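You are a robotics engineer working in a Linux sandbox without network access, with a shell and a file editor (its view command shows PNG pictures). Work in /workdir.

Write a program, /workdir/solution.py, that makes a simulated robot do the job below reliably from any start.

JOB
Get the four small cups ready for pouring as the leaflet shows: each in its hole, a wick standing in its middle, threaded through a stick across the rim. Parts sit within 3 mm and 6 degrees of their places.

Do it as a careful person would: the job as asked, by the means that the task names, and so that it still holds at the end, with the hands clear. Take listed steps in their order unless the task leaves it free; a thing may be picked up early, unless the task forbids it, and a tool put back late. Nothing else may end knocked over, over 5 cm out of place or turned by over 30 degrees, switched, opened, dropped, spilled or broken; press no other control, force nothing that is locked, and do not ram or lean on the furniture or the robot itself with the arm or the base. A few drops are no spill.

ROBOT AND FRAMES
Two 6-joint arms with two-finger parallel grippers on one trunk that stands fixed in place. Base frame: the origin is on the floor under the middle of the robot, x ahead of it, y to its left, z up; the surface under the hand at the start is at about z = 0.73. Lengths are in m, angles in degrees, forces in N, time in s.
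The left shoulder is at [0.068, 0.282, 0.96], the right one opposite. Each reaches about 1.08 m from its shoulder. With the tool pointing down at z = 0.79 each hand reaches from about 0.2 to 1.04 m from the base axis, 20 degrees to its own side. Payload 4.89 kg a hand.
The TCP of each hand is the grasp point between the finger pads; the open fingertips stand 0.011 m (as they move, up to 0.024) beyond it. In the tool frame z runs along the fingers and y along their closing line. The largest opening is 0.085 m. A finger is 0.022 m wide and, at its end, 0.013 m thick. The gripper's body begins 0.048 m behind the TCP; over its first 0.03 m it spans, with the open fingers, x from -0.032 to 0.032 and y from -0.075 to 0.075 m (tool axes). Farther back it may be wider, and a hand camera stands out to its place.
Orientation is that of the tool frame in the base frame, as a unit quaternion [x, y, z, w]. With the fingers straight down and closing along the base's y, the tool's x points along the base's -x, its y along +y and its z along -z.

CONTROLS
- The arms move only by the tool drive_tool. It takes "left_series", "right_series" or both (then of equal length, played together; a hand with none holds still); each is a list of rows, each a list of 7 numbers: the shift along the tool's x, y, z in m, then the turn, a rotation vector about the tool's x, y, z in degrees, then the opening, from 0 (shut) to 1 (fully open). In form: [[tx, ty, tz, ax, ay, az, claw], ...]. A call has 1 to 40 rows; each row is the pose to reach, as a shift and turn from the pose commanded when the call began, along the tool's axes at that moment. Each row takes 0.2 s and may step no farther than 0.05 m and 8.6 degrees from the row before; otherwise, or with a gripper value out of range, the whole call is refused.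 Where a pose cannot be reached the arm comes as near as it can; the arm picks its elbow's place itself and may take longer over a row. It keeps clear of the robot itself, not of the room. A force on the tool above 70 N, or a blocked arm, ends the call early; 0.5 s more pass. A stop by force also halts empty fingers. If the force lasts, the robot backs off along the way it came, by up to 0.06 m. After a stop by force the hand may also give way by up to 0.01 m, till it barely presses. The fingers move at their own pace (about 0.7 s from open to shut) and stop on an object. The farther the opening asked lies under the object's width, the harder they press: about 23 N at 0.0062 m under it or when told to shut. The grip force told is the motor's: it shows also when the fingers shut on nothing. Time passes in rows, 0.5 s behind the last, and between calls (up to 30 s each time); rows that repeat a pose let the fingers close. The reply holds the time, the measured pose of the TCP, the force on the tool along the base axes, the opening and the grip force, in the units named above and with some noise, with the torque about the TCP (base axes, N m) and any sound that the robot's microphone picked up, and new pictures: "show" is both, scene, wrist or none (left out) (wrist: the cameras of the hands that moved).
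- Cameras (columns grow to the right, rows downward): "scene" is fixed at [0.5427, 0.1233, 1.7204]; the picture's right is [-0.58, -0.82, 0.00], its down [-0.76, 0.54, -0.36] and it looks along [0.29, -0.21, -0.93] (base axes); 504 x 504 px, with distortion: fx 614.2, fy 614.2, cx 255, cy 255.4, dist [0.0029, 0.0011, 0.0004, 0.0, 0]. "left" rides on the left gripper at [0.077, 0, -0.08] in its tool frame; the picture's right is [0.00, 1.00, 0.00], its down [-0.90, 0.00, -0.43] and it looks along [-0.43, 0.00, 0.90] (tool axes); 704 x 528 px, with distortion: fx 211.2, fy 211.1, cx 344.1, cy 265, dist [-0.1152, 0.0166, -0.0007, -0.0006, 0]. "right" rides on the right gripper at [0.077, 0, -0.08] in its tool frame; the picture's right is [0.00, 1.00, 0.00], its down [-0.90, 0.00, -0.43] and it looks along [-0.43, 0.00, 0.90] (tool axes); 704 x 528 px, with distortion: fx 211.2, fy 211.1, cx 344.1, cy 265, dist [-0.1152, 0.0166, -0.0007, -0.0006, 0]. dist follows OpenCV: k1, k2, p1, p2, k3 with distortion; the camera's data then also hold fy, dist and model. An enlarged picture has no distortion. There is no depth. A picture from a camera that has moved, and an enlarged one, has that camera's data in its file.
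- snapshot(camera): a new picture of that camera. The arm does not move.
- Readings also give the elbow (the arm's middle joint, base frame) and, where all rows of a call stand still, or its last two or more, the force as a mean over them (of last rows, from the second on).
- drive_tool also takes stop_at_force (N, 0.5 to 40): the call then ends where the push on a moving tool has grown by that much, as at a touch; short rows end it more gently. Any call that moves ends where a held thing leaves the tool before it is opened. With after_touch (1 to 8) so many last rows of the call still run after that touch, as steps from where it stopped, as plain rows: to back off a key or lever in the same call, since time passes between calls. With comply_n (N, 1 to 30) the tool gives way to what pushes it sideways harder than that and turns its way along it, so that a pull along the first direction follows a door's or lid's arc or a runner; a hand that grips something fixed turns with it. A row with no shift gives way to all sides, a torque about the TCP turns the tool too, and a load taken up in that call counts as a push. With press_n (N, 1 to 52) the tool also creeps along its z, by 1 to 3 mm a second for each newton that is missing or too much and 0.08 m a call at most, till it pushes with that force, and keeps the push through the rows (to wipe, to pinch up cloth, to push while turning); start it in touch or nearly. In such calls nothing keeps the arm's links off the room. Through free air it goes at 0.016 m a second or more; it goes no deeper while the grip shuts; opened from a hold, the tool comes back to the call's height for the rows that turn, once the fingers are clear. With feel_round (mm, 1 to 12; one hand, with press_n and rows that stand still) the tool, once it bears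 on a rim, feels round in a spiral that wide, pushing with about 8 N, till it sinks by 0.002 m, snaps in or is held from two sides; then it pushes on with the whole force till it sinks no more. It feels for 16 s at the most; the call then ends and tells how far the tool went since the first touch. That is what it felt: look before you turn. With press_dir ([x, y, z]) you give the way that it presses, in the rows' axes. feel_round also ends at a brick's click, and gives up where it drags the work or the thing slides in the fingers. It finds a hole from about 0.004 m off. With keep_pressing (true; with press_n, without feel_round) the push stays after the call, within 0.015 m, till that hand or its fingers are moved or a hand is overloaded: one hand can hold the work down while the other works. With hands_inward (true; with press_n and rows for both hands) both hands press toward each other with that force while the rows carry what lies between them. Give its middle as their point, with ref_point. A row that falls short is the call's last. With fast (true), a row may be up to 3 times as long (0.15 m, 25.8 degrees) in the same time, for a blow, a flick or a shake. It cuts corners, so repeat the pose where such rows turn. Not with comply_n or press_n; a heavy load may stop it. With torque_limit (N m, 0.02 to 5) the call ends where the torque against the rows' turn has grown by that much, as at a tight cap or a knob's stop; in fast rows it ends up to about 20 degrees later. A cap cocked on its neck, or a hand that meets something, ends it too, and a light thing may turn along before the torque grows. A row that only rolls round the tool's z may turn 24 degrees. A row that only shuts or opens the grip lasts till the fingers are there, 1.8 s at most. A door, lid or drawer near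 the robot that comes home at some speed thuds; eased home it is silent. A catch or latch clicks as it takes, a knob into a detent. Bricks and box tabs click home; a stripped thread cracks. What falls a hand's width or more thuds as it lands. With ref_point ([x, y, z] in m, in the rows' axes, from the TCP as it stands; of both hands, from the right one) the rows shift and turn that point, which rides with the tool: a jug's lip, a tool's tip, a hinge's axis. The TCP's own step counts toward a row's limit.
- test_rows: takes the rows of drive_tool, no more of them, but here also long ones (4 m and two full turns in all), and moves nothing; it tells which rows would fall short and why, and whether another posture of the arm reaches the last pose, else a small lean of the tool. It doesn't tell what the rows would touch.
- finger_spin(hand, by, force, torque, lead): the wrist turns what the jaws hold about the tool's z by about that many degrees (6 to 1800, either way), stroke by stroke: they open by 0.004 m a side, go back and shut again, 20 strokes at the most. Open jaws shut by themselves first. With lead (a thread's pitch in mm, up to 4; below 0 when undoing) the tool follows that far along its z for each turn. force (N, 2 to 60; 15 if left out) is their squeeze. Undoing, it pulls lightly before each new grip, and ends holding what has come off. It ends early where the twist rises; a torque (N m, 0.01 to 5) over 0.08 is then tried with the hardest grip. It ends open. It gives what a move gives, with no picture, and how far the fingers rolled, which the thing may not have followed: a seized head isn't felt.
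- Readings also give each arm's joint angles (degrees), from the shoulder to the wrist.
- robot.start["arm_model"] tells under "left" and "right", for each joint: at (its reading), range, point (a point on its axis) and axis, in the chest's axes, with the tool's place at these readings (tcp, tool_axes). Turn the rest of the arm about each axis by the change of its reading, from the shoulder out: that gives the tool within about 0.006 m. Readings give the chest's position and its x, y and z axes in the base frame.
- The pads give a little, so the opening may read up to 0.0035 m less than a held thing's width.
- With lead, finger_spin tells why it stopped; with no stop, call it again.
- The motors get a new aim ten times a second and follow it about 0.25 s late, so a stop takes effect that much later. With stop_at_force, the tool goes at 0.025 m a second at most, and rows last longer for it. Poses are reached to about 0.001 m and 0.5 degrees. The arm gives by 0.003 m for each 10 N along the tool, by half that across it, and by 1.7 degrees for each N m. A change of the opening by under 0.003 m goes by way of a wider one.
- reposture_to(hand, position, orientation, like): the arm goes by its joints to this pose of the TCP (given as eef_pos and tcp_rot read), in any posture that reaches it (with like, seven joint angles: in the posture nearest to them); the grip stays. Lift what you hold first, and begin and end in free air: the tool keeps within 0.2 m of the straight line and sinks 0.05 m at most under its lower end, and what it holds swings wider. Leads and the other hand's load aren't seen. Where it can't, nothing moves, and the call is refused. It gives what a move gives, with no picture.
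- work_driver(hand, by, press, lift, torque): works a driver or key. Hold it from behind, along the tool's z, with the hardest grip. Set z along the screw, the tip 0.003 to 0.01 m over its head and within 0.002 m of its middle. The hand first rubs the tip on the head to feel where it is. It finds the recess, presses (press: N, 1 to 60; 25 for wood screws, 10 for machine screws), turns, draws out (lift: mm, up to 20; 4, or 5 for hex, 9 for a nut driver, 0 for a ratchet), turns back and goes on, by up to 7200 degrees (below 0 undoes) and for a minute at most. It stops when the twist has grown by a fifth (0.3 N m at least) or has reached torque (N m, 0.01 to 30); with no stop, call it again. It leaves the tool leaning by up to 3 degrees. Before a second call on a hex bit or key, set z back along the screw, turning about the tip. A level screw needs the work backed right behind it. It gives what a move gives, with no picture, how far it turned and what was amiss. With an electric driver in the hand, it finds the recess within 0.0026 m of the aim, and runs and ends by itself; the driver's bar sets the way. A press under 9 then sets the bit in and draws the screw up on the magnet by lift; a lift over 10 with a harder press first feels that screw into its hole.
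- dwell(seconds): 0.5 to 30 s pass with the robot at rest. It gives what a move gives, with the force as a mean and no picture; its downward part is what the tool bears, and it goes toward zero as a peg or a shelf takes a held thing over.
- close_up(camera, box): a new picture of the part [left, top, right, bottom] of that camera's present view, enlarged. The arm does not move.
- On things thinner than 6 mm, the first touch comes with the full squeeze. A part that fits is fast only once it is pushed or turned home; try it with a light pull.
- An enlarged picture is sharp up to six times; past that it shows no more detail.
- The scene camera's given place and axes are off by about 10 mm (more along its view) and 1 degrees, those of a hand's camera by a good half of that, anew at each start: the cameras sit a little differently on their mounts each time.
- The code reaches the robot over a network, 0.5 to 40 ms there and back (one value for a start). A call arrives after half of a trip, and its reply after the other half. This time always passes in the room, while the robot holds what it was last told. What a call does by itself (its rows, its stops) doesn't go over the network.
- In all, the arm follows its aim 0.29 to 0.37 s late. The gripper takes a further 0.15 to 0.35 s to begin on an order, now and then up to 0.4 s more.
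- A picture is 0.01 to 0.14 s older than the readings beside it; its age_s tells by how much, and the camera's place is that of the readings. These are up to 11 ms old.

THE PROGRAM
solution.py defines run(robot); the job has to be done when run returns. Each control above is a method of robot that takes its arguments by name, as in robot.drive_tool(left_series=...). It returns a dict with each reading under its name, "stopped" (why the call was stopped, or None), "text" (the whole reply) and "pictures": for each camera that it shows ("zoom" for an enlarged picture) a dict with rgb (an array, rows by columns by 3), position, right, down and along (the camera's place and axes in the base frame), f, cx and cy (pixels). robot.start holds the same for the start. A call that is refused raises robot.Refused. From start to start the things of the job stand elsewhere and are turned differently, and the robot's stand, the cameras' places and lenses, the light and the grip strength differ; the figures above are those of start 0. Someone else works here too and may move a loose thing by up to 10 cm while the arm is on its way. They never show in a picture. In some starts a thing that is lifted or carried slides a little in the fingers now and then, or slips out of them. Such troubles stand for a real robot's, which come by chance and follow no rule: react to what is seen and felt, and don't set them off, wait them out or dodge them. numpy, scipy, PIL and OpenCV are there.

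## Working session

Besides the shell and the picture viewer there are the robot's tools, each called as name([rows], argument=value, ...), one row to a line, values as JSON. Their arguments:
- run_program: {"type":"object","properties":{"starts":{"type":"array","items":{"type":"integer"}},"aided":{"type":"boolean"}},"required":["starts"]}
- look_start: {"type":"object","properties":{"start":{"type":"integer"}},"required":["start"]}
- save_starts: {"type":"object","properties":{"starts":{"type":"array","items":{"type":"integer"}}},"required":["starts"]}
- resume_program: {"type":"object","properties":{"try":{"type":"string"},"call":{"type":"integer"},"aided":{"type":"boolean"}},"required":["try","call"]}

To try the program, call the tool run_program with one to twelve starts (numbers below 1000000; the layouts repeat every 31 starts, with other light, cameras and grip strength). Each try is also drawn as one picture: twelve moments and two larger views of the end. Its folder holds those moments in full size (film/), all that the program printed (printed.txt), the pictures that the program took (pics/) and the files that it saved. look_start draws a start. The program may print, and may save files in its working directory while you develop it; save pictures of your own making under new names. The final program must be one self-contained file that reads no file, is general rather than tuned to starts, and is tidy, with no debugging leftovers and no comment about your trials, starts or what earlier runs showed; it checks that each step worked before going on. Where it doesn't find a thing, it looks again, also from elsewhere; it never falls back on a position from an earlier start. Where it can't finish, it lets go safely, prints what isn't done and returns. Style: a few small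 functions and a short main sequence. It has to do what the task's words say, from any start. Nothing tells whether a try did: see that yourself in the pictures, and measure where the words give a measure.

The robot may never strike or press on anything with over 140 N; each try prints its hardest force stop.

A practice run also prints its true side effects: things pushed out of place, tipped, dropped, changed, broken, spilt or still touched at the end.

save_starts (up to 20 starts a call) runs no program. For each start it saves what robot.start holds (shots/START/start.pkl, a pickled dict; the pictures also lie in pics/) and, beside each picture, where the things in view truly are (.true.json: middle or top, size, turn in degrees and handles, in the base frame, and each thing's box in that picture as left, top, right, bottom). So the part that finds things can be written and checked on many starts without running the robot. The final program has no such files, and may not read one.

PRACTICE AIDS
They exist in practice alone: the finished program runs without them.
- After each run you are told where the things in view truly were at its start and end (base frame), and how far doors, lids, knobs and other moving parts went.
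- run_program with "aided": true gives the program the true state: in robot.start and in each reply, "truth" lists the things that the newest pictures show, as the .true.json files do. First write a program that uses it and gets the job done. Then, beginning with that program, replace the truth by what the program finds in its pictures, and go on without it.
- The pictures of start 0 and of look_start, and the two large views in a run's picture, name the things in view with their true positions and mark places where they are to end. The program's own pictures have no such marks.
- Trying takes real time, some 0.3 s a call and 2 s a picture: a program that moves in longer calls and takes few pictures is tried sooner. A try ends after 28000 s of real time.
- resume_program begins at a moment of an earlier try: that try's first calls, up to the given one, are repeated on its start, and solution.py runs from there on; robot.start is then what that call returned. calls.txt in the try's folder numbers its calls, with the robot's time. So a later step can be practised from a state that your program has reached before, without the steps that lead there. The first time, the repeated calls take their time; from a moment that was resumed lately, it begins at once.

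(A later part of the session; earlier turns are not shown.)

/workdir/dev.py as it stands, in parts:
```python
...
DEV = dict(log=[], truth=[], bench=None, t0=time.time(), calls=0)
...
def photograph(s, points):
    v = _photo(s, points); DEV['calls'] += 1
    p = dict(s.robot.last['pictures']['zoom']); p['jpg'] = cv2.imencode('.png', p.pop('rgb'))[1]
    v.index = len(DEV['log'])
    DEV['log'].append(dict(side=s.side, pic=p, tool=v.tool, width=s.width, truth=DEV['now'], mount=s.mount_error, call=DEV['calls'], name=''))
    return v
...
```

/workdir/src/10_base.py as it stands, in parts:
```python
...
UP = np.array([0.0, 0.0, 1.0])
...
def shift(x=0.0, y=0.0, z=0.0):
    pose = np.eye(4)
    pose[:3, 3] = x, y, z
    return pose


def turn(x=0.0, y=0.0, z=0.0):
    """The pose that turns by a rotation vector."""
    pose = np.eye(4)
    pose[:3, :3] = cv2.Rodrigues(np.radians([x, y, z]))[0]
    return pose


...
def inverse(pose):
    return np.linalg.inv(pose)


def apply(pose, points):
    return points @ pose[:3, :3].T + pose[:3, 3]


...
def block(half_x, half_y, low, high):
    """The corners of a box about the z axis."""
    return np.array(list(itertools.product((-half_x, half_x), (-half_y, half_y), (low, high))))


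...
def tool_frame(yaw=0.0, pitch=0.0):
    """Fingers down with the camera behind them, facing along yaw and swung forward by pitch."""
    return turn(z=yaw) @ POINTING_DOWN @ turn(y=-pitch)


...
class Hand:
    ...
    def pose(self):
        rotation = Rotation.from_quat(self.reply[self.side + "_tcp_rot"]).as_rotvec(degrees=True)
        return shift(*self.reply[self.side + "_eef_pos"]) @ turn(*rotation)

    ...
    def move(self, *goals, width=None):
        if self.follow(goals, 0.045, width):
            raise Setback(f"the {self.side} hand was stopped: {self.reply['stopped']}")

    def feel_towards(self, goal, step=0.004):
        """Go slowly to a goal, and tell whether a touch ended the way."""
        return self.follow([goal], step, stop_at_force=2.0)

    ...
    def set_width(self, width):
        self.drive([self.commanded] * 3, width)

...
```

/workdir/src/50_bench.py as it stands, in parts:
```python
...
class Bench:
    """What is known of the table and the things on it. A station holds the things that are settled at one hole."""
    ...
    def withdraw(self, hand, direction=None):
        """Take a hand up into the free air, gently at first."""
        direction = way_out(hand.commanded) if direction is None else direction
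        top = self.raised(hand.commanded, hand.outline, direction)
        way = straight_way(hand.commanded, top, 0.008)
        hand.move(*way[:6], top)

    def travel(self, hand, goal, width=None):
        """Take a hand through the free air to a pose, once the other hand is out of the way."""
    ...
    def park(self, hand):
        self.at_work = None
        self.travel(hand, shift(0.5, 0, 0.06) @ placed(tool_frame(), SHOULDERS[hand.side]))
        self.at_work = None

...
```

```bash
cd /workdir && cat src/50_bench.py src/60_plan.py
```

```text
# ---------------------------------------------------------------- the bench

KINDS = (Cup, Wick, Stick)
CUP_ORDER = ("orange", "green", "blue", "yellow")
SURFACE_AT_START = 0.73
FREE_AIR = 0.127


class Bench:
    """What is known of the table and the things on it. A station holds the things that are settled at one hole."""

    def __init__(self, robot):
        self.hands = [Hand(robot, side) for side in ("left", "right")]
        self.holder, self.board, self.leaflet = Holder(), Board(), Leaflet()
        self.loose, self.stations = [], [{} for _ in CUP_ORDER]
        self.at_work = None

    @property
    def table(self):
        return SURFACE_AT_START if self.holder.pose is None else self.holder.position[2] - Holder.height - Board.height

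    @property
    def things(self):
        return self.loose + [thing for station in self.stations for thing in station.values()]

    def lacking(self, kind):
        """The stations that still lack a kind of thing."""
        return [index for index, station in enumerate(self.stations) if kind not in station]

    def place_for(self, kind, index):
        """Where a kind of thing belongs at a station, given what stands there already."""
        seat, station = self.holder.pose @ Holder.holes[index] @ shift(z=-Holder.hole_depth), self.stations[index]
        if kind is Cup:
            return seat
        if kind is Wick:
            return placed(seat, np.r_[(station[Cup].position + seat[:3, 3])[:2] / 2, seat[2, 3] + Cup.floor])
        tip = apply(station[Wick].pose, Wick.length * UP)
        return placed(seat, np.r_[tip[:2], seat[2, 3] + Cup.height + Stick.thickness / 2])

    def over_ground(self, points):
        return min(points[:, 2].min() - self.table, self.board.clearance(points).min())

    def room(self, tool, width, spared):
        """How much room the gripper has at a pose and on its way out of it. Fingertips may graze the ground."""
        points = apply(tool, gripper_points(width))
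        ground = min(self.over_ground(points + 0.004 * UP), 0.004 + 4 * self.over_ground(points))
        swept = (points + np.outer([0, 0.012, 0.03, 0.06], way_out(tool))[:, None]).reshape(-1, 3)
        swept = swept[swept[:, 2] < self.table + FREE_AIR]
        near = [thing for thing in self.things if thing not in spared and apart(thing.pose, tool) < 0.2]
        return min(ground, self.leaflet.clearance(points).min() - 0.004,
                   *(thing.clearance(swept).min(initial=1.0) for thing in [self.holder, *near]))

    def raised(self, tool, outline, direction=None):
        """A tool pose drawn back until an outline that rides on it hangs in the free air above all things."""
        direction = way_out(tool) if direction is None else direction
        lack = self.table + FREE_AIR - (outline @ tool[2, :3] + tool[2, 3]).min()
        return shift(*direction * max(lack, 0) / direction[2]) @ tool

    def leaflet_gap(self, hand, tool):
        return 1.0 if self.leaflet.pose is None else self.leaflet.clearance(apply(tool, hand.outline)).min()

    def withdraw(self, hand, direction=None):
        """Take a hand up into the free air, gently at first."""
        direction = way_out(hand.commanded) if direction is None else direction
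        top = self.raised(hand.commanded, hand.outline, direction)
        way = straight_way(hand.commanded, top, 0.008)
        hand.move(*way[:6], top)

    def travel(self, hand, goal, width=None):
        """Take a hand through the free air to a pose, once the other hand is out of the way."""
        if self.at_work not in (None, hand):
            self.park(self.at_work)
        self.at_work, start = hand, self.raised(hand.commanded, hand.outline)
        way = [self.raised(pose, hand.outline, UP) for pose in straight_way(start, goal, 0.038)]
        way = [shift(x=-1.3 * max(0.015 - self.leaflet_gap(hand, pose), 0)) @ pose for pose in way[:-1]]
        hand.move(start, *way, goal, width=width)

    def park(self, hand):
        self.at_work = None
        self.travel(hand, shift(0.5, 0, 0.06) @ placed(tool_frame(), SHOULDERS[hand.side]))
        self.at_work = None

    def go_and_look(self, hand, target, distance, points, yaw=0.0, pitch=0.0):
        """A view of points from a pose that shows a target clear of the fingers, swung forward as need be."""
        for swing in np.arange(pitch, 50, 4):
            tool = tool_frame(yaw, swing)
            sight = (tool @ turn(y=-12))[:3, 2]
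            tool = placed(tool, target - distance * sight - (tool @ CAMERA_MOUNT)[:3, 3])
            tool = self.raised(tool, hand.outline, -sight)
            if hand.reaches(tool) and self.leaflet_gap(hand, tool) > 0.015:
                self.travel(hand, tool)
                return hand.photograph(points)
        raise Setback(f"the {hand.side} hand finds no place to look from")

    def screened(self, view, thing):
        """The view without what other things hide of a thing."""
        view = copy.copy(view)
        if view.hand.load not in (None, thing):
            view.hide(apply(view.tool @ view.hand.load_in_tool, view.hand.load.hull), 0.002)
        for other in self.things:
            if isinstance(other, Wick) or other is thing:
                continue
            if isinstance(other, Stick):
                view.hide(other.body - 0.003 * UP, 0.002)
            elif other.clearance(thing.middle[None])[0] < 0:
                view.hide(other.body, 0.0005, other.mouth)
            elif thing is self.holder or (np.linalg.norm(other.middle - view.eye)
                                          < np.linalg.norm(thing.middle - view.eye)):
                view.hide(other.body, 0.001)
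        return view


# ---------------------------------------------------------------- looking round

def find_holder(bench):
    """Look for the holder from where the hands are, and then from elsewhere."""
    area = Area((0.75, 0, SURFACE_AT_START + Board.height + Holder.height), (0.3, 0.5), 0.002)
    for attempt, hand in enumerate(bench.hands * 3):
        if attempt >= 2:
            bench.travel(hand, shift(0.62, hand.sign * (0.3 - 0.05 * attempt), 1.05) @ tool_frame())
        view = hand.photograph(area.centre + block(0.2, 0.35, 0, 0))
        starts = match_outline(view, bench.holder, area, np.arange(-90, 90, 3), 3)
        share, pose = best_fit(bench.holder, starts, [view], 0.006, slack=(0.02, 0.02, 0.02, 0.03, 0.03, 0.3))
        if share > 0.3:
            bench.holder.pose = shift(*view.onto_level(pose[:3, 3], area.centre[2])) @ turn(z=heading(pose[:3, 0]))
            return
    raise Setback("the holder was not found")


def calibrate_camera(bench, hand):
    """Calibrate a hand's camera on the holder, seen from several sides."""
    holder, target = bench.holder, bench.holder.position + [0, hand.sign * 0.04, 0]
    frame = target + block(0.06, 0.15, 0, 0)
    views = [bench.go_and_look(hand, target, distance, frame, hand.sign * yaw, pitch)
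             for distance, yaw, pitch in ((0.22, -60, 10), (0.22, 0, 30), (0.22, 45, -10), (0.33, 0, 0))]
    holder.pose = calibrate(hand, holder, views)
    hand.calibrated = support(holder, holder.pose, views) > 0.4
    if not hand.calibrated:
        raise Setback(f"the {hand.side} camera could not be calibrated")


def sweep(bench, hand, offset):
    """Views of the hand's half of the table, from above and slanting ones."""
    middle, views = np.r_[bench.holder.position[:2] + np.multiply(offset, [1, hand.sign]), bench.table], {}
    for name, ahead, pitch, order in (("above", 0.06, 0, 1), ("slanting", 0.16, 26, -1)):
        targets = [middle + [ahead, hand.sign * aside, 0] for aside in (0.05, 0.2, 0.35)[::order]]
        views[name] = [bench.go_and_look(hand, target, 0.31, target + block(0.19, 0.2, 0, 0), 0, pitch)
                       for target in targets]
    return views


def take_stock(bench, sweeps):
    """Find the board and the leaflet in the sweeps of both hands, and add the loose things not yet known."""
    above, slanting = ([view for views in sweeps for view in views[name]] for name in ("above", "slanting"))
    views = above + slanting
    area = Area(np.r_[bench.holder.position[:2] + [0.06, 0], bench.table], (0.29, 0.58), 0.001)
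    for thing, lookouts, rise in ((bench.board, above[::3], Board.height), (bench.leaflet, slanting[2::3], 0.003)):
        if thing.pose is None:
            share, pose = find_level(thing, lookouts, views, area.raised(rise), 0.004)
            thing.pose = pose if share > 0.25 else None
    known = [thing.colour for thing in bench.things if isinstance(thing, Cup)]
    found = [find_cup(colour, views, area) for colour in CUP_ORDER if colour not in known]
    found += [wick for wick in find_wicks(views, area) if not bench.holder.overlaps(wick.body)]
    for thing in filter(None, found + find_sticks(above, views, area)):
        if not any(coincide(thing, other) for other in bench.things):
            bench.loose.append(thing)


def survey(bench):
    """Find all loose things anew and check the stations; look again from elsewhere while something is missing."""
    bench.loose = []
    for offset in ((0, 0), (-0.13, 0.03), (0.03, 0.09)):
        hands = sorted(bench.hands, key=lambda hand: hand is not bench.at_work)
        take_stock(bench, [sweep(bench, hand, offset) for hand in hands])
        if bench.board.pose is None or bench.leaflet.pose is None:
            continue
        for thing in bench.loose:
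            let_rest(bench, thing)
        for index, station in enumerate(bench.stations):
            if station:
                inspect(bench, bench.at_work, index)
        if len(bench.things) >= len(KINDS) * len(CUP_ORDER):
            return
    if bench.board.pose is None or bench.leaflet.pose is None:
        raise Setback("the board or the leaflet was not found")


def let_rest(bench, thing):
    """Take out of a measured pose the small tilt and gap that a thing at rest on the ground cannot have."""
    axis = thing.pose[:3, 2]
    if angle_between(axis, UP) < 3:
        thing.pose = shift(*thing.position) @ turn(z=heading(thing.pose[:3, 0]))
    elif thing.spins is ALL_ROUND:
        thing.pose = shift(*thing.position) @ turn(z=heading(axis)) @ turn(y=angle_between(axis, UP))
    gap = bench.over_ground(thing.body)
    if abs(gap) < 0.003:
        thing.pose = shift(z=-gap) @ thing.pose


def surroundings(points, margin):
    return (points[:, None] + block(margin, margin, 0, 0)).reshape(-1, 3)


def look_closely(bench, hand, points, yaw=None, pitch=8.0):
    """Two near views of some points, from their left and from their right."""
    middle = points.mean(axis=0)
    yaw = hand.facing(middle) if yaw is None else yaw
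    across = 0.04 * turn(z=yaw)[:3, 1]
    nearer = 1 if (hand.pose[:3, 3] - middle) @ across > 0 else -1
    return [bench.go_and_look(hand, middle + side * across, 0.19, surroundings(points, 0.02), yaw, pitch)
            for side in (nearer, -nearer)]


def relocate(bench, thing, views, slack=None, jolts=None):
    """Measure a thing that is about where it was believed to be, and tell whether it is there."""
    views, starts = [bench.screened(view, thing) for view in views], thing.pose @ np.array(jolts or thing.jolts)
    share, pose = best_fit(thing, starts, views, 0.003, thing.plain, slack=slack or thing.slack)
    if share > thing.doubtful:
        thing.pose = pose
    return share > thing.doubtful


def examine(bench, hand, thing):
    """Measure a loose thing from near by."""
    if not relocate(bench, thing, look_closely(bench, hand, thing.body)):
        raise Setback(f"the {thing.name} is not where it was")
    let_rest(bench, thing)
    thing.examined = True


def sits_right(bench, thing, index, tolerance):
    """Whether a measured thing is in its place at a station."""
    station, seat = bench.stations[index], bench.place_for(Cup, index)
    if KINDS.index(type(thing)) != len(station) or isinstance(thing, Cup) and thing.colour != CUP_ORDER[index]:
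        return False
    goal, middle = bench.place_for(type(thing), index), shift(*thing.middle)
    if isinstance(thing, Stick):
        skew = min(angle_between(thing.pose[:3, 0], sign * goal[:3, 0]) for sign in (1, -1))
    else:
        skew = angle_between(thing.pose[:3, 2], UP)
    return (skew < 4.5 and abs(thing.position[2] - goal[2, 3]) < 0.003
            and all(apart(middle, centre) < tolerance for centre in (seat, station.get(Cup, thing).pose)))


def inspect(bench, hand, index):
    """Measure all that is at a station. What sits right there is settled, and the rest is loose."""
    station, seat = bench.stations[index], bench.place_for(Cup, index)
    views = look_closely(bench, hand, apply(seat, block(0.035, 0.035, 0.02, 0.08)), pitch=0)
    if not relocate(bench, bench.holder, views):
        raise Setback("the holder is not where it was")
    settled = list(station.values())
    bench.loose += settled
    station.clear()
    for kind in KINDS:
        for thing in [thing for thing in bench.loose if isinstance(thing, kind) and apart(thing.pose, seat) < 0.04]:
            thing.examined = relocate(bench, thing, views)
            if thing.examined and sits_right(bench, thing, index, 0.0028 if thing in settled else thing.tolerance):
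                bench.loose.remove(thing)
                station[kind] = thing


# ---------------------------------------------------------------- planning

Carry = namedtuple("Carry", "hand thing grip start goal station cost")
Drag = namedtuple("Drag", "hand thing grip start end goal")


def leeway(bench, hand, thing, pose, grip):
    """How much room a hand has when it holds a thing at a pose with a grip; none if that is out of its reach."""
    tool, outline = pose @ grip.tool, np.r_[gripper_points(grip.opening), apply(inverse(grip.tool), thing.hull)]
    if not (hand.reaches(tool) and hand.reaches(bench.raised(tool, outline))):
        return 0.0
    underlay = [other for other in bench.things if isinstance(thing, Stick) and isinstance(other, Cup)
                and apart(other.pose, pose) < 0.02 and pose[2, 3] > other.body[:, 2].max() - 0.002]
    return bench.room(tool, grip.opening, [thing, *underlay])


def stance(bench, hand, thing, pose, grip):
    """The best spin of a thing at a pose for a hand to hold it with a grip, as (cost, spun pose)."""
    options = []
    for spin in thing.spins:
        tool = pose @ spin @ grip.tool
        if tool[2, 2] < -0.5 and abs(tool[2, 1]) < 0.4:
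            options.append((abs(yaw_and_lean(tool)[0] - hand.facing(tool[:3, 3])) / 150, pose @ spin))
    best = np.inf, None
    for twist, spun in sorted(options, key=lambda option: option[0]):
        room = leeway(bench, hand, thing, spun, grip) if twist + 0.7 < best[0] else 0.0
        if room > 0.0008 and twist + 0.003 / room < best[0]:
            best = twist + 0.003 / room, spun
    return best


def direct_plan(bench, thing, goal, station=None, limit=9.0):
    """The cheapest way to carry a thing to a goal in one grip, or None."""
    best = None
    for grip in sorted(thing.grips, key=lambda grip: grip.cost):
        for hand in bench.hands:
            if grip.cost + 1.5 < limit:
                start_cost, start = stance(bench, hand, thing, thing.pose, grip)
                goal_cost, end = stance(bench, hand, thing, goal, grip) if start is not None else (np.inf, None)
                if grip.cost + start_cost + goal_cost < limit:
                    limit = grip.cost + start_cost + goal_cost
                    best = Carry(hand, thing, grip, start, end, station, limit)
    return best


def is_free(bench, thing, pose, margin):
    """Whether a thing at a pose keeps a margin from the holder and from all other things."""
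    body = apply(pose, thing.hull)
    return all(other.clearance(body).min() > margin and not other.overlaps(body)
               for other in [bench.holder, *bench.things] if other is not thing)


def resting_places(bench, thing):
    """Free poses on the board, or on the table before it, in which a thing rests; upright and near ones first."""
    poses = []
    for (x, level), y in itertools.product(((0.055, 0), (-0.17, -Board.height)), np.arange(-0.15, 0.26, 0.08)):
        for attitude in thing.attitudes:
            hull = apply(attitude, thing.hull)
            offset = [x, y, level] - np.r_[hull.mean(axis=0)[:2], hull[:, 2].min()]
            poses.append(bench.board.pose @ shift(*offset) @ attitude)
    return sorted((pose for pose in poses if is_free(bench, thing, pose, 0.012)),
                  key=lambda pose: apart(pose, thing.pose) - pose[2, 2])


def holds_at(bench, thing, pose, count=8):
    """The best few ways for each hand to hold a thing at a pose, as (cost, hand, grip, spun pose)."""
    found = []
    for grip in sorted(thing.grips, key=lambda grip: grip.cost):
        for hand in bench.hands:
            if sum(option[1] is hand for option in found) < count:
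                cost, spun = stance(bench, hand, thing, pose, grip)
                found += [(grip.cost + cost, hand, grip, spun)] if spun is not None else []
    return sorted(found, key=lambda option: option[0])


def relay_plan(bench, thing, goal):
    """The cheapest way to put a thing down where a new grip can take it to the goal, or None."""
    firsts, seconds, best = holds_at(bench, thing, thing.pose), holds_at(bench, thing, goal), None
    for rest in resting_places(bench, thing) if firsts and seconds else []:
        onward = next((cost + more for cost, hand, grip, _ in seconds
                       for more in [stance(bench, hand, thing, rest, grip)[0]] if more < np.inf), np.inf)
        for cost, hand, grip, start in firsts:
            if cost + onward + 0.7 < (best.cost if best else np.inf):
                more, end = stance(bench, hand, thing, rest, grip)
                total = cost + more + onward + apart(rest, thing.pose) + apart(rest, goal)
                if total < (best.cost if best else np.inf):
                    best = Carry(hand, thing, grip, start, end, None, total)
    return best


def slide(bench, stick, length, twist, angle):
    """The poses of a stick that is drawn flat along the ground and off the board's edge, or None if it is blocked."""
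    level = min(bench.table, bench.board.position[2], key=lambda z: abs(z - stick.body[:, 2].min()))
    flat = shift(*stick.position[:2], level + Stick.thickness / 2) @ turn(z=heading(stick.pose[:3, 0]))
    poses = [flat @ shift(*length * part * turn(z=angle)[:3, 0]) @ turn(z=twist * part) for part in np.linspace(0, 1, 7)]
    overlaps = [np.sum(bench.board.clearance(apply(pose, Stick.hull) + 0.001 * UP) < 0) for pose in poses]
    if overlaps[-1] or np.any(np.diff(overlaps) > 0) or not all(is_free(bench, stick, at, 0.002) for at in poses[2:]):
        return None
    return [shift(z=Board.height * (overlap > 0)) @ pose for pose, overlap in zip(poses, overlaps)]


def drag_plan(bench, stick):
    """A way to draw a stick aside under the fingertips to where it lies flat and can be gripped, or None."""
    easy_grips = [grip for grip in stick.grips if grip.cost < 2.5][::2]
    for motion in itertools.product((0.025, 0.045, 0.07), (0, 30, -30), (90, -90, 45, -45, 135, -135, 0, 180)):
        poses = slide(bench, stick, *motion)
        if poses and any(leeway(bench, hand, stick, poses[-1] @ spin, grip) > 0.003
                         for grip, hand, spin in itertools.product(easy_grips, bench.hands, stick.spins)):
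            for press, hand, spin in itertools.product(stick.presses, bench.hands[::-1], stick.spins):
                tools = [pose @ spin @ turn(z=90) @ press.tool for pose in poses]
                if abs(yaw_and_lean(tools[0])[0] - hand.facing(stick.position)) < 100 and all(
                        hand.reaches(tool) and bench.room(tool, press.opening, [stick]) > 0.0015 for tool in tools):
                    start = shift(z=(poses[-1] - poses[0])[2, 3]) @ tools[0]
                    return Drag(hand, stick, press, start, tools[-1], poses[-1])
    return None


def clearing_plan(bench, thing):
    """A way to put a thing well aside, or None."""
    rests = [rest for rest in resting_places(bench, thing) if apart(rest, thing.pose) > 0.12 and rest[2, 2] > 0.9]
    return next(filter(None, (direct_plan(bench, thing, rest) for rest in rests[:6])), None)


def candidates(bench, kind):
    """The loose things of a kind, each with a station that it is meant for; one at a station stays there."""
    things = [thing for thing in bench.loose if isinstance(thing, kind)]
    if kind is Cup:
        return [(thing, CUP_ORDER.index(thing.colour)) for thing in things]
    places = {index: bench.place_for(kind, index) for index in bench.lacking(kind)}
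    near = [(thing, index) for thing in things for index in places if apart(thing.pose, places[index]) < 0.03]
    farthest = max(places, key=lambda index: sum(apart(places[index], thing.pose) for thing in things))
    return near or [(thing, farthest) for thing in things]


def in_the_way(bench, thing, index):
    """The loose things that lie over a thing or at its place."""
    place = apply(bench.place_for(Cup, index), Cup.hull)
    return [other for other in bench.loose if other is not thing
            and (other.overlaps(place) or other.overlaps(thing.body) and other.middle[2] > thing.middle[2])]


def next_plan(bench, kind):
    """The best next move towards placing the things of a kind, or None."""
    pairs = sorted(candidates(bench, kind), key=lambda pair: not pair[0].examined)
    free = [(thing, bench.place_for(kind, index), index) for thing, index in pairs
            if not in_the_way(bench, thing, index)]
    best = None
    for thing, goal, index in free:
        best = direct_plan(bench, thing, goal, index, best.cost - 0.4 if best else 9.0) or best
    blockers = [other for pair in pairs for other in in_the_way(bench, *pair)]
    blockers += [other for other in bench.loose for thing, _, _ in free if 0 < apart(other.pose, thing.pose) < 0.09]
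    detours = itertools.chain((relay_plan(bench, thing, goal) for thing, goal, _ in free),
                              (drag_plan(bench, thing) for thing, _, _ in free if kind is Stick),
                              (clearing_plan(bench, other) for other in blockers))
    return best or next(filter(None, detours), None)
```

```bash
cd /workdir && cat src/70_do.py dev.py build.sh lg.sh dv.py
```

```text
# ---------------------------------------------------------------- handling

def approach(bench, hand, thing, tool, width):
    """Bring the fingers just short of a pose at a thing, and tell whether the thing has kept its place."""
    near, before = shift(*0.026 * way_out(tool)) @ tool, thing.body
    bench.travel(hand, bench.raised(tool, gripper_points(width)), width)
    if hand.feel_towards(near):
        raise Setback(f"the way to the {thing.name} is blocked")
    if not relocate(bench, thing, [hand.photograph(surroundings(before, 0.008))], LEVEL):
        raise Setback(f"the {thing.name} is not where it was")
    thing.examined = np.abs(thing.body - before).max() < 0.0025
    return thing.examined


def pick(bench, plan):
    """Grip a thing and lift it; tell whether it was still there to be gripped."""
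    hand, thing, grip = plan.hand, plan.thing, plan.grip
    tool = plan.start @ grip.tool
    out = way_out(tool)
    if not approach(bench, hand, thing, tool, grip.opening):
        return False
    hand.settle(shift(*0.026 * out) @ tool, np.eye(4), 0.001)
    on_ground = bench.over_ground(apply(tool, hand.outline)) < 0.0015
    if hand.feel_towards(shift(*0.004 * out) @ tool) or (
            hand.feel_towards(shift(*-0.003 * on_ground * out) @ tool, 0.001) and hand.pose[2, 3] > tool[2, 3] + 0.003):
        raise Setback(f"the fingers met something beside the {thing.name}")
    hand.set_width(grip.squeeze)
    if not hand.pinches:
        hand.set_width(grip.opening)
        raise Setback(f"the fingers missed the {thing.name}")
    in_tool = inverse(hand.pose) @ plan.start
    hand.load, hand.load_in_tool, hand.grip = thing, shift(y=-in_tool[1, 3]) @ in_tool, grip
    bench.loose.remove(thing)
    bench.withdraw(hand, UP if bench.holder.overlaps(thing.body) else out)
    return True


def check_load(bench, hand, points=np.zeros((0, 3))):
    """Measure how the held thing sits in the fingers, in a view that also takes in the points."""
    thing = hand.load
    thing.pose = hand.pose @ hand.load_in_tool
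    if isinstance(thing, Cup):
        thing.narrowing = min(hand.width / thing.firm_width, 1.0)
    view = hand.photograph(np.r_[surroundings(thing.body, 0.008), points])
    if not (hand.pinches and relocate(bench, thing, [view], thing.held_slack)):
        raise Setback(f"the {thing.name} is not in the fingers as it was")
    hand.load_in_tool = inverse(view.tool) @ thing.pose
    hand.grip = hand.grip._replace(tool=inverse(hand.load_in_tool))
    return view


def aim(bench, hand, goal, index):
    """Measure the held thing and, at a station, its place in one view; gives the tool's pose for the goal."""
    thing = hand.load
    if index is None or isinstance(thing, Stick):
        check_load(bench, hand)
    else:
        base = bench.stations[index].get(Cup, bench.holder)
        view = check_load(bench, hand, apply(bench.place_for(Cup, index), block(0.04, 0.05, 0.02, 0.02)))
        if not relocate(bench, base, [view], UPRIGHT):
            raise Setback(f"the {base.name} is not where it was")
        goal = placed(goal, bench.place_for(type(thing), index)[:3, 3])
    if leeway(bench, hand, thing, goal, hand.grip) <= 0 and not isinstance(thing, Stick):
        raise Setback(f"the {thing.name} has slid too far in the fingers")
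    tool = goal @ hand.grip.tool
    if isinstance(thing, Stick):
        overhang = apply(goal, Stick.hull)[:, 2].min() - apply(tool, hand.outline)[:, 2].min()
        tool = shift(z=overhang + 0.0005) @ tool
    return tool


def put(bench, hand, goal, index=None):
    """Set the held thing down at a goal, which may be its place at a station."""
    thing = hand.load
    entry, last_stop, deepest = (shift(z=height) for height in thing.stops)
    check_load(bench, hand)
    if isinstance(thing, Stick) and index is not None:
        wick, (yaw, lean) = bench.stations[index][Wick], yaw_and_lean(goal @ hand.grip.tool)
        if not relocate(bench, wick, look_closely(bench, hand, wick.body, yaw, max(-lean[1], 0))):
            raise Setback("a wick no longer stands in its cup")
        goal = placed(goal, bench.place_for(Stick, index)[:3, 3])
    tool = goal @ hand.grip.tool
    bench.travel(hand, bench.raised(entry @ tool, hand.outline, UP))
    for _ in range(4):
        if hand.feel_towards(entry @ tool):
            raise Setback(f"the way down for the {thing.name} is blocked")
        tool = aim(bench, hand, goal, index)
        if np.abs(rotation_vector(inverse(hand.pose) @ tool)).max() > 2 or apart(hand.pose, tool) > 0.003:
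            continue
        if not hand.feel_towards(last_stop @ tool):
            hand.settle(last_stop @ tool, hand.load_in_tool, 0.0005)
            hand.feel_towards(deepest @ tool, 0.0015)
        if hand.pose[2, 3] < tool[2, 3] + 0.012:
            return release(bench, hand)
        hand.move(placed(hand.pose, np.r_[hand.pose[:2, 3], (entry @ tool)[2, 3]]))
    raise Setback(f"the {thing.name} does not go into its place")


def release(bench, hand):
    thing, hand.load = hand.load, None
    thing.pose, thing.narrowing, thing.examined = hand.pose @ hand.load_in_tool, 1.0, False
    bench.loose.append(thing)
    hand.set_width(hand.grip.opening)
    bench.withdraw(hand)


def drag(bench, plan):
    """Press a stick down with the fingertips and draw it along."""
    hand, stick = plan.hand, plan.thing
    if approach(bench, hand, stick, plan.start, plan.grip.opening):
        if not hand.feel_towards(shift(z=-0.004) @ plan.start, 0.002):
            raise Setback("the fingertips missed the stick")
        end = shift(z=(hand.commanded - plan.start)[2, 3]) @ plan.end
        hand.follow([end], 0.0013, press_n=4.0, press_dir=(-hand.commanded[2, :3]).tolist())
        stick.pose, stick.examined = plan.goal, False
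    bench.withdraw(hand)


def let_go(bench):
    """Bring the hands into free air, after setting down in a free place what they hold."""
    for hand in bench.hands:
        bench.withdraw(hand, UP if hand.load else None)
        if hand.load is not None and hand.pinches:
            hand.load.pose = hand.pose @ hand.load_in_tool
            for rest in resting_places(bench, hand.load):
                spun = stance(bench, hand, hand.load, rest, hand.grip)[1]
                if spun is not None:
                    bench.travel(hand, bench.raised(spun @ hand.grip.tool, hand.outline, UP))
                    hand.feel_towards(shift(z=-0.005) @ spun @ hand.grip.tool)
                    release(bench, hand)
                    break
        if hand.load is not None:
            hand.load = None
            hand.set_width(hand.grip.opening)


# ---------------------------------------------------------------- the job

def advance(bench, kind):
    """Make one move towards placing the things of a kind."""
    plan = next_plan(bench, kind)
    if plan is None:
        raise Setback(f"no {kind.__name__.lower()} is found that can be taken")
    if not plan.thing.examined:
        examine(bench, plan.hand, plan.thing)
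    elif isinstance(plan, Drag):
        drag(bench, plan)
    elif pick(bench, plan):
        put(bench, plan.hand, plan.goal, plan.station)
        if plan.station is not None:
            inspect(bench, plan.hand, plan.station)


def work(bench):
    """Place all cups, then all wicks, then all sticks, until a last look finds every station right."""
    setbacks, informed = 0, False
    for _ in range(90):
        try:
            if not informed:
                let_go(bench)
                survey(bench)
                informed = True
            if not bench.lacking(Stick):
                for index in range(len(CUP_ORDER)):
                    inspect(bench, bench.at_work, index)
            kind = next((kind for kind in KINDS if bench.lacking(kind)), None)
            if kind is None:
                return
            advance(bench, kind)
        except Setback as setback:
            setbacks, informed = setbacks + 1, False
            if setbacks > 3:
                raise
            print(f"Looking again: {setback}.")
    raise Setback("too many moves were needed")


def run(robot):
    bench = Bench(robot)
    try:
        find_holder(bench)
        bench.park(bench.hands[1])
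        for hand in bench.hands:
            calibrate_camera(bench, hand)
        work(bench)
    except Setback as setback:
        print(f"Giving up: {setback}.")
        let_go(bench)
    for hand in bench.hands:
        bench.park(hand)
    for colour, station in zip(CUP_ORDER, bench.stations):
        for kind in KINDS:
            if kind not in station:
                print(f"Not done: the {kind.__name__.lower()} at the {colour} cup's hole.")


# ================================================================ development wrapper
import pickle, time, traceback
np.set_printoptions(precision=1, suppress=True, linewidth=200)
_run = run
DEV = dict(log=[], truth=[], bench=None, t0=time.time(), calls=0)
def pp(T): return '(%.1f %.1f %.1f y%.1f t%.1f)' % (*T[:3, 3] * 1000, heading(T[:3, 0]), angle_between(T[:3, 2], UP))
def true_of(thing):
    key = {Cup: 'paper cup', Wick: 'wick', Stick: 'stick', Holder: 'holder', Board: 'board', Leaflet: 'leaflet'}[type(thing)]
    c = apply(thing.pose, {Cup: 0.031, Wick: 0.045, Holder: -0.014}.get(type(thing), 0) * UP)
    T = [t for t in DEV['truth'] if key in t['name']]
    if not T: return ''
    t = min(T, key=lambda t: np.linalg.norm(c - t['centre']))
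    return 'err %s true y%s t%s' % ((c - t['centre']) * 1000, t['yaw'], t['tilt'])
class Spy:
    def __init__(s, robot): s.robot = robot
    def __getattr__(s, k): return getattr(s.robot, k)
    def close_up(s, **k):
        s.last = s.robot.close_up(**k)
        DEV['now'] = s.last.get('truth', [])
        DEV['truth'] = DEV['now'] + ([t for t in DEV['truth'] if not any(u['name'] == t['name'] and np.linalg.norm(np.subtract(u['centre'], t['centre'])) < 0.002 for u in DEV['now'])] if DEV.get('keep') else [])
        return s.last
    def drive_tool(s, **k):
        r = s.robot.drive_tool(**k); DEV['calls'] += 1; DEV['clock'] = r['clock']
        DEV['n'] = DEV.get('n', 0) + 1
        if r['stopped'] and 'changed by as much' not in str(r['stopped']):
            side = 'left' if 'left_series' in k else 'right'
            print('      stop:', str(r['stopped'])[:90], np.array(r[side + '_eef_pos']) * 1000, r[side + '_wrist_force'])
        if r['stopped']: DEV['touch'] = DEV['calls']
        extra = [l for l in r['text'].splitlines() if 'sound' in l.lower() or 'short' in l.lower() or 'reach' in l.lower()]
        if extra: print('      text:', ' | '.join(extra)[:200])
        return r
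_photo = Hand.photograph
def photograph(s, points):
    v = _photo(s, points); DEV['calls'] += 1
    p = dict(s.robot.last['pictures']['zoom']); p['jpg'] = cv2.imencode('.png', p.pop('rgb'))[1]
    v.index = len(DEV['log'])
    DEV['log'].append(dict(side=s.side, pic=p, tool=v.tool, width=s.width, truth=DEV['now'], mount=s.mount_error, call=DEV['calls'], name=''))
    return v
Hand.photograph = photograph
def traced(name, before=None, after=None):
    f = globals()[name]
    def g(*a, **k):
        if before: before(*a, **k)
        t = time.process_time(); r = f(*a, **k); DEV['dt'] = time.process_time() - t
        if after: after(r, *a, **k)
        return r
    globals()[name] = g
def _bf(r, thing, *a, **k): DEV['share'] = r[0]
traced('best_fit', after=_bf)
def _rel(r, bench, thing, views, *a, **k):
    held = any(h.load is thing for h in bench.hands)
    h = views[0].hand
    extra = ''
    if held:
        d = inverse(views[0].tool) @ thing.pose
        extra = ' in-hand change %s %s w%.1f' % ((d - h.load_in_tool)[:3, 3] * 1000, rotation_vector(d @ inverse(h.load_in_tool)), h.width * 1000)
    print('    see', 'held' if held else '', thing.name, [v.index for v in views], r, '%.2f' % DEV['share'], pp(thing.pose), true_of(thing) + extra)
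    for v in views: DEV['log'][v.index].setdefault('fits', []).append((type(thing).__name__, thing.pose, getattr(thing, 'narrowing', 1)))
traced('relocate', after=_rel)
traced('find_level', after=lambda r, thing, *a, **k: print('  level', type(thing).__name__, '%.2f' % r[0], pp(r[1])))
traced('find_holder', after=lambda r, b: print('  holder %.2f' % DEV['share'], pp(b.holder.pose)))
traced('calibrate', after=lambda r, h, H, V, *a: print('  cal', h.side, pp(r), '%.2f' % support(H, r, V), h.mount_error[:3, 3] * 1000, rotation_vector(h.mount_error)))
def _stock(r, b, sweeps):
    print('  stock %.0fs' % DEV['dt'], 'views', sweeps[0]['above'][0].index, 'call', DEV['calls'])
    for t in b.loose: print('    ', t.name, pp(t.pose), true_of(t))
    DEV['keep'] = False
traced('take_stock', after=_stock)
traced('sweep', before=lambda *a, **k: DEV.update(keep=True))
def _plan(p, b, kind):
    if p is None: print('  plan none %.0fs' % DEV['dt']); return
    if not p.thing.examined: return
    g = p.grip
    if isinstance(p, Drag): print('  DRAG', p.hand.side, pp(p.thing.pose), '->', pp(p.goal), yaw_and_lean(p.start), 'call', DEV['calls']); return
    y, l = yaw_and_lean(p.start @ g.tool); y2, l2 = yaw_and_lean(p.goal @ g.tool)
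    print('  plan %.0fs c%.1f' % (DEV['dt'], p.cost), p.hand.side, p.thing.name, '->', p.station if p.station is not None else pp(p.goal), 'grip', g.tool[:3, 3] * 1000, 'open %.0f' % (g.opening * 1000), 'yaw/lean %.0f %.0f -> %.0f %.0f' % (y, np.linalg.norm(l), y2, np.linalg.norm(l2)), 'call', DEV['calls'])
traced('next_plan', after=_plan)
traced('pick', after=lambda r, b, p: print('    picked w%.1f f%.1f' % (p.hand.width * 1000, p.hand.reply[p.hand.side + '_gripper_force']), 'vs plan', (inverse(p.hand.load_in_tool) - p.grip.tool)[:3, 3] * 1000) if r else print('    MOVED before the pick'))
def _aim(r, *a): DEV['aim'] = r
traced('aim', after=_aim)
traced('release', before=lambda b, h: print('    release at', (h.pose - DEV.get('aim', h.pose))[:3, 3] * 1000, 'touch' if DEV.get('touch') == DEV['calls'] else 'no touch', 'call', DEV['calls']))
traced('sits_right', after=lambda r, b, t, i, tol: print('  => %s %d %s' % (t.name, i, r), (t.middle - b.place_for(Cup, i)[:3, 3])[:2] * 1000, 'new' if tol < 0.0027 else 'old'))
def run(robot):
    try:
        _run(Spy(robot))
    except Exception:
        traceback.print_exc(); print(traceback.format_exc())
    pickle.dump(DEV['log'], open('log.pkl', 'wb'))
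    print('real %.0f cpu %.0f clock %.0f calls %d pictures %d' % (time.time() - DEV['t0'], time.process_time(), DEV['clock'], DEV['calls'], len(DEV['log'])))
#!/bin/bash
cd /workdir
if [ "$1" = final ]; then cat src/*.py > solution.py; else cat src/*.py dev.py $1 > solution.py; fi
python3 -c "import solution" && wc -l solution.py
#!/bin/bash
# short log: drop routine good lines
grep -v "see  holder\|True \[.*old$" runs/$1/printed.txt | sed 's/ in-hand change/ ih/; s/ true y[-0-9.]* / /' | cut -c1-${2:-170}
import glob,pickle,time,sys
exec(compile(''.join(open(f).read() for f in sorted(glob.glob('/workdir/src/*.py'))),'src','exec'))
from mont import mont
np.set_printoptions(precision=2,suppress=True,linewidth=170)
class FH:
    def __init__(s,side): s.side=side;s.sign=np.sign(SHOULDERS[side][1]);s.mount_error=np.eye(4);s.calibrated=True;s.width=0.085;s.load=None
    reaches=Hand.reaches;facing=Hand.facing
class Log:
    def __init__(s,run):
        s.L=pickle.load(open(glob.glob(f'/workdir/runs/{run}/log.pkl')[0],'rb'));s.hands={k:FH(k) for k in('left','right')}
        for e in s.L: s.hands[e['side']].mount_error=e['mount']
    def __len__(s): return len(s.L)
    def __getitem__(s,k):
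        if isinstance(k,slice): return [s[i] for i in range(*k.indices(len(s.L)))]
        e=s.L[k];h=s.hands[e['side']];h.width=e['width'];p=dict(e['pic']);p['rgb']=cv2.imdecode(p['jpg'],1)
        v=View(p,h,e['tool']);v.e=e;v.rgb=p['rgb'];v.index=k;return v
def fits(v):
    out=[]
    for n,P,w in v.e.get('fits',[]):
        t=Cup('blue',P) if n=='Cup' else globals()[n](P);t.narrowing=w;out.append(t)
    return out
def draw(v,things=None,s=1,crop=False,mask=True):
    things=fits(v) if things is None else things
    im=cv2.resize(v.rgb[:,:,::-1],None,fx=s,fy=s,interpolation=cv2.INTER_CUBIC).copy();A=[]
    if mask:
        for c in cv2.findContours(v.clear,cv2.RETR_LIST,cv2.CHAIN_APPROX_SIMPLE)[0]: cv2.polylines(im,[(c*s).astype(np.int32)],True,(255,255,0),1)
    for t in things:
        P=apply(t.pose,t.edges(apply(inverse(t.pose),v.eye))[0]);U=(v.pixels(P)+.5)*s-.5;A.append(U)
        for u in U:
            if abs(u).max()<1e4: cv2.circle(im,tuple(int(round(a*16)) for a in u),18,(255,0,0),-1,cv2.LINE_AA,4)
    if crop and A:
        A=np.vstack(A);a=np.clip(A.min(0)-25,0,None).astype(int);b=np.clip(A.max(0)+25,30,None).astype(int);c=im[a[1]:b[1],a[0]:b[0]]
        if c.size: im=c.copy()
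    cv2.putText(im,str(v.index),(5,25),0,0.9,(255,0,255),2)
    return im
def pp(T): return '%.1f %.1f %.1f yaw %.2f tilt %.1f'%(*T[:3,3]*1000,heading(T[:3,0]),angle_between(T[:3,2],UP))
def bench_of(L):
    b=Bench.__new__(Bench);b.hands=list(L.hands.values());b.holder,b.board,b.leaflet=Holder(),Board(),Leaflet();b.loose=[];b.stations=[{} for _ in range(4)];b.at_work=None
    c=[t['centre'] for e in L.L for t in e['truth'] if 'holder' in t['name']]
    if c: b.holder.pose=shift(*c[0][:2],0.767)
    return b
def sweeps(L,k,k2=None):
    k2=k+9 if k2 is None else k2
    return [dict(above=L[a:a+3],slanting=L[a+3:a+6]) for a in(k,k2)]
if __name__=='__main__':
    L=Log(sys.argv[1]);ks=[int(k) for a in sys.argv[4:] for k in (range(*map(int,a.split(':'))) if ':' in a else [a])]
    mont([draw(L[k]) for k in ks],int(sys.argv[2]),'/workdir/v/a.png',int(sys.argv[3]))
```

```bash
cd /workdir && ./lg.sh 011_start22 | sed -n 1,75p; grep -h "picked" runs/011*/printed.txt runs/009*/printed.txt runs/008*/printed.txt | grep "w5" | cut -c1-30 | tr '\n' ';'; python3 - <<'E'
import json,glob
f=sorted(glob.glob('/workdir/shots/22/pics/*scene*.true.json'))[0]
d=json.load(open(f))
for t in (d if isinstance(d,list) else d.get('things',d)):
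    if 'cup' in t['name']: print(t)
E
```

```text
  holder 0.41 (735.7 -3.0 767.0 y0.3 t0.0)
  cal left (736.7 -4.6 767.3 y-0.2 t0.0) 0.61 [3.  1.4 1.2] [-0.3 -0.4  0.7]
  cal right (737.3 -4.8 767.3 y-0.1 t0.0) 0.51 [ 2.3  6.  -0.7] [0.1 0.4 0.2]
  level Board 0.49 (785.0 -19.7 739.3 y0.0 t0.0)
  level Leaflet 0.58 (975.7 -2.6 733.3 y3.7 t0.0)
  stock 37s views 9 call 46
     green cup (844.8 119.4 739.3 y0.0 t0.3) err [-0.4 -0.5  0.3] t0
     blue cup (845.3 -129.6 739.4 y0.0 t0.3) err [ 0.3 -0.5  0.4] t0
     yellow cup (845.0 36.1 739.6 y0.0 t0.5) err [-0.2 -0.7  0.6] t0
     wick (762.6 197.4 738.8 y-0.0 t0.4) err [-0.5  0.  -0.2] t0
     wick (719.5 245.4 738.7 y-0.0 t0.3) err [-0.3  0.5 -0.3] t0
     wick (805.7 245.3 738.7 y0.0 t0.6) err [ 0.1  0.  -0.3] t0
     stick (789.2 -351.3 736.4 y78.0 t7.9) err [ 0.2 -0.3 -0.6] t7
     stick (672.6 -239.7 739.9 y-18.0 t9.6) err [0.6 0.3 0.9] t9
     stick (913.4 -340.4 736.7 y-22.2 t8.4) err [ 0.4 -0.4 -0.3] t13
     stick (927.9 -177.4 730.9 y84.8 t2.5) err [ 0.9 -0.4 -1.1] t0
  stock 24s views 21 call 71
     green cup (844.8 119.4 739.3 y0.0 t0.0) err [-0.2 -0.6  0.3] t0
     blue cup (845.3 -129.6 739.3 y0.0 t0.0) err [ 0.3 -0.6  0.3] t0
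     yellow cup (845.0 36.1 739.3 y0.0 t0.0) err [ 0.  -0.9  0.3] t0
     wick (762.6 197.4 739.3 y-0.0 t0.0) err [-0.4  0.4  0.3] t0
     wick (719.5 245.4 739.3 y-0.0 t0.0) err [-0.5  0.4  0.3] t0
     wick (805.7 245.3 739.3 y0.0 t0.0) err [-0.3  0.3  0.3] t0
     stick (789.2 -351.3 738.6 y78.0 t7.9) err [ 0.2 -0.3  1.6] t7
     stick (672.6 -239.7 739.9 y-18.0 t9.6) err [0.6 0.3 0.9] t9
     stick (913.4 -340.4 736.8 y-22.2 t8.4) err [ 0.4 -0.4 -0.2] t13
     stick (927.9 -177.4 731.8 y84.8 t0.0) err [ 0.9 -0.4 -0.2] t0
     orange cup (844.9 -47.5 739.4 y-0.0 t0.6) err [-0.2 -1.2  0.4] t0
     wick (849.4 196.5 739.2 y-0.0 t0.5) err [ 0.3 -0.9  0.2] t0
    see  green cup [33, 34] True 0.77 (844.9 119.8 739.2 y0.0 t0.0) err [-0.1 -0.2  0.2] t0
  plan 0s c0.6 left green cup -> 1 grip [ 0.  0. 62.] open 73 yaw/lean -30 0 -> -30 0 call 76
    see  green cup [35] True 0.75 (844.8 119.5 739.3 y0.0 t0.0) err [-0.2 -0.5  0.3] t0
    picked w53.1 f2.0 vs plan [-0.1  0.2  0.6]
    see held green cup [36] True 0.69 (847.0 116.8 856.1 y-31.3 t0.9) err [ 1.5 -1.1 -0.9] t0 ih [-2.   0.4  0.8] [-0.2 -1.   1.2] w53.1
    see held green cup [37] True 0.71 (737.2 37.9 776.4 y-30.1 t0.7) err [ 0.4 -0.4 -0.6] t1 ih [ 0.8  0.  -0.3] [ 0.1  0.5 -0.3] w53.1
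    release at [-0.1  0.8 -1. ] touch call 89
    see  green cup [38, 39] True 0.64 (735.6 38.4 747.8 y-30.0 t0.9) err [0.1 1.1 0.8] t0
  => green cup 1 True [-0.8  1.2] new
    see  blue cup [40, 41] True 0.76 (845.2 -129.0 739.6 y0.0 t0.3) err [0.1 1.1 0.6] t0
  plan 0s c1.0 right blue cup -> 2 grip [ 0.  0. 62.] open 73 yaw/lean 30 0 -> 30 0 call 100
    see  blue cup [42] True 0.71 (845.1 -128.7 739.3 y0.0 t0.0) err [0.1 1.3 0.3] t0
    picked w52.9 f2.0 vs plan [ 0.8 -0.1  0.3]
    see held blue cup [43] True 0.72 (845.1 -126.7 855.5 y29.7 t0.2) err [ 1.   1.3 -0.5] t0 ih [-0.2  0.6  0.2] [ 0.  -0.1  0.2] w52.9
    see held blue cup [44] True 0.77 (736.1 -45.8 777.4 y30.2 t0.1) err [ 0.   1.1 -0.6] t0 ih [ 0.2  0.1 -0.1] [-0.1  0.1 -0.5] w52.9
      stop: stopped in row 8 (right hand): the held thing left the tool; the commanded pose is now the [737.3 -46.4 808.1] [0.6, -0.1, 0.1]
    release at [-0.5 -0.2 -1.7] touch call 113
    see  blue cup [45, 46] True 0.57 (736.2 -47.8 747.7 y29.5 t1.9) err [0.3 0.2 0.7] t0
  => blue cup 2 True [-0.9 -1. ] new
    see  yellow cup [47, 48] True 0.80 (845.0 37.0 739.3 y0.0 t0.1) err [-0.1  1.   0.3] t0
  plan 0s c0.6 left yellow cup -> 3 grip [ 0.  0. 62.] open 73 yaw/lean -30 0 -> -45 0 call 124
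    see  yellow cup [49] True 0.76 (845.1 36.7 739.3 y0.0 t0.0) err [0.1 0.7 0.3] t0
    picked w52.8 f2.2 vs plan [ 0.5 -0.   0.1]
    see held yellow cup [50] True 0.72 (846.1 36.9 856.7 y-30.4 t0.3) err [ 0.   0.  -0.3] t0 ih [-1.2 -0.2  0.4] [ 0.3 -0.3  0.4] w52.8
    see held yellow cup [51] True 0.70 (737.0 -128.2 777.9 y-45.2 t0.2) err [-0.1 -0.1 -0.1] t0 ih [ 0.2 -0.1 -0.2] [-0.1 -0.1  0.3] w52.8
    release at [ 0.6  0.1 -1. ] touch call 137
    see  yellow cup [52, 53] True 0.69 (737.3 -128.7 747.5 y-45.2 t0.2) err [0.4 0.3 0.5] t0
  => yellow cup 3 True [0.4 0.2] new
    see  orange cup [54, 55] True 0.78 (845.3 -46.0 739.2 y-0.0 t0.3) err [0.2 1.1 0.2] t0
  plan 0s c0.3 right orange cup -> 0 grip [ 0.  0. 62.] open 73 yaw/lean 30 0 -> 45 0 call 148
    see  orange cup [56] True 0.73 (844.9 -45.8 739.3 y-0.0 t0.0) err [-0.1  1.2  0.3] t0
      stop: stopped in row 3 (right hand): the held thing left the tool; the commanded pose is now the [844.4 -45.6 800.8] [-0.3, -0.5, -0.4]
    picked w52.9 f0.5 vs plan [-0.6  0.3 -0.5]
Looking again: the orange cup is not in the fingers as it was.
    release at [102.9 118.7 -10.3] touch call 160
  stock 43s views 58 call 187
     orange cup (839.0 -10.4 738.7 y0.4 t1.2) err [ 0.2  0.  -0.3] t0
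     wick (762.6 197.4 738.9 y-0.0 t0.6) err [-0.3 -0.1 -0.1] t0
     wick (805.7 245.2 739.2 y0.0 t0.7) err [0.2 0.1 0.2] t0
     stick (789.1 -351.3 736.2 y78.0 t7.9) err [ 0.1 -0.3 -0.8] t7
     stick (913.3 -340.4 736.5 y-22.2 t8.2) err [ 0.3 -0.4 -0.5] t13
     stick (672.4 -239.6 739.4 y-17.8 t9.8) err [0.4 0.4 0.4] t9
     stick (927.6 -177.7 730.7 y85.2 t2.0) err [ 0.6 -0.7 -1.3] t0
    see  green cup [70, 71] True 0.64 (736.8 38.1 747.3 y-30.0 t0.6) err [0.6 0.9 0.3] t0
    see  blue cup [72, 73] True 0.66 (736.4 -46.5 747.3 y29.5 t0.2) err [0.4 0.4 0.3] t0
    see  yellow cup [74, 75] True 0.69 (737.2 -128.6 747.5 y-45.2 t0.2) err [0.3 0.3 0.5] t0
    picked w52.7 f2.0 vs plan ;    picked w52.7 f2.5 vs plan ;    picked w53.0 f2.5 vs plan ;    picked w52.5 f0.0 vs plan ;    picked w53.3 f1.6 vs plan ;    picked w53.1 f2.1 vs plan ;    picked w52.9 f2.2 vs plan ;    picked w52.2 f2.3 vs plan ;    picked w52.4 f0.1 vs plan ;    picked w52.0 f2.3 vs plan ;    picked w51.9 f1.3 vs plan ;    picked w52.6 f2.2 vs plan ;    picked w53.1 f2.0 vs plan ;    picked w53.2 f1.4 vs plan ;    picked w52.8 f1.7 vs plan ;    picked w53.2 f2.0 vs plan ;    picked w53.1 f2.0 vs plan ;    picked w52.9 f2.0 vs plan ;    picked w52.8 f2.2 vs plan ;    picked w52.9 f0.5 vs plan ;    picked w52.4 f0.7 vs plan ;    picked w53.1 f2.0 vs plan ;    picked w52.9 f2.3 vs plan ;    picked w53.2 f2.2 vs plan ;    picked w53.3 f2.2 vs plan ;    picked w52.8 f2.8 vs plan ;    picked w52.7 f2.2 vs plan ;    picked w52.8 f2.5 vs plan ;    picked w52.7 f2.1 vs plan ;    picked w52.9 f1.9 vs plan ;    picked w52.9 f2.6 vs plan ;{'name': 'small paper cup', 'centre': [0.845, -0.046, 0.77], 'size': [0.059, 0.058, 0.062], 'yaw': 0.0, 'tilt': 0, 'foot_top_z': [0.739, 0.801], 'box': [239, 199, 278, 242]}
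{'name': 'small paper cup', 'centre': [0.845, 0.12, 0.77], 'size': [0.059, 0.058, 0.062], 'yaw': 40.0, 'tilt': 0, 'foot_top_z': [0.739, 0.801], 'box': [144, 162, 182, 205]}
{'name': 'small paper cup', 'centre': [0.845, -0.129, 0.77], 'size': [0.059, 0.058, 0.062], 'yaw': 80.0, 'tilt': 0, 'foot_top_z': [0.739, 0.801], 'box': [288, 219, 326, 259]}
{'name': 'small paper cup', 'centre': [0.845, 0.037, 0.77], 'size': [0.059, 0.058, 0.062], 'yaw': 120.0, 'tilt': 0, 'foot_top_z': [0.739, 0.801], 'box': [191, 180, 230, 223]}
{'name': 'polka dot cup holder', 'centre': [0.737, -0.005, 0.753], 'size': [0.336, 0.086, 0.028], 'yaw': -90.0, 'tilt': 0, 'foot_top_z': [0.739, 0.767], 'box': [104, 213, 313, 338]}
```

```bash
cd /workdir && cat > x_cup.py <<'E'

def _run(robot):
    bench = Bench(robot)
    L, R = bench.hands
    bench.holder.pose = shift(0.737, 0, 0.767)
    bench.park(R)
    hand = L
    def cups():
        return [t for t in DEV['now'] if 'paper cup' in t['name']]
    bench.travel(hand, shift(0.78, 0, 0.95) @ tool_frame())
    hand.photograph(np.array([[0.85, 0, 0.77]]) + block(0.1, 0.2, 0, 0))
    todo = [c for c in cups() if c['tilt'] == 0]
    for k, c in enumerate(todo):
        p = np.array(c['centre'])
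        for W, mode in [[(0.057, 'jump'), (0.056, 'jump')], [(0.055, 'jump'), (0.055, 'slow')], [(0.054, 'jump'), (0.054, 'slow')], [(0.053, 'slow'), (0.051, 'slow'), (0.048, 'slow')]][k]:
            tool = shift(*p + [0, 0, 0.031]) @ tool_frame(-30 - 7 * k)
            bench.travel(hand, shift(z=0.07) @ tool, 0.073)
            hand.feel_towards(tool)
            if mode == 'slow':
                for w in np.arange(W + 0.0032 * 3, W, -0.0032):
                    hand.set_width(w)
                    print('      step %.1f w%.1f f%.2f' % (w * 1000, hand.width * 1000, hand.reply['left_gripper_force']))
            hand.set_width(W)
            print(k, c['yaw'], W, mode, 'w%.1f f%.2f' % (hand.width * 1000, hand.reply['left_gripper_force']))
            bench.withdraw(hand, UP); hand.move(shift(z=0.09) @ tool)
            def rel():
                v = hand.photograph(apply(hand.pose, block(0.04, 0.04, 0, 0.06)))
                t = min(cups(), key=lambda t: np.linalg.norm(np.subtract(t['centre'], hand.pose[:3, 3])))
                print('    view', v.index, 'rel', apply(inverse(hand.pose), np.array(t['centre'])) * 1000, t['size'], 'tilt', t['tilt'], 'w%.1f f%.2f' % (hand.width * 1000, hand.reply['left_gripper_force']))
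                return np.array(t['centre'])
            rel()
            hand.move(shift(-0.12, 0.15, 0.1) @ tool @ turn(z=40), shift(-0.1, -0.1, 0.1) @ tool, shift(z=0.09) @ tool)
            rel()
            hand.feel_towards(shift(z=-0.002) @ tool)
            hand.set_width(0.073)
            hand.move(shift(z=0.05) @ tool)
            p = rel()
    bench.park(hand)
E
./build.sh x_cup.py
```

```text
1594 solution.py
```

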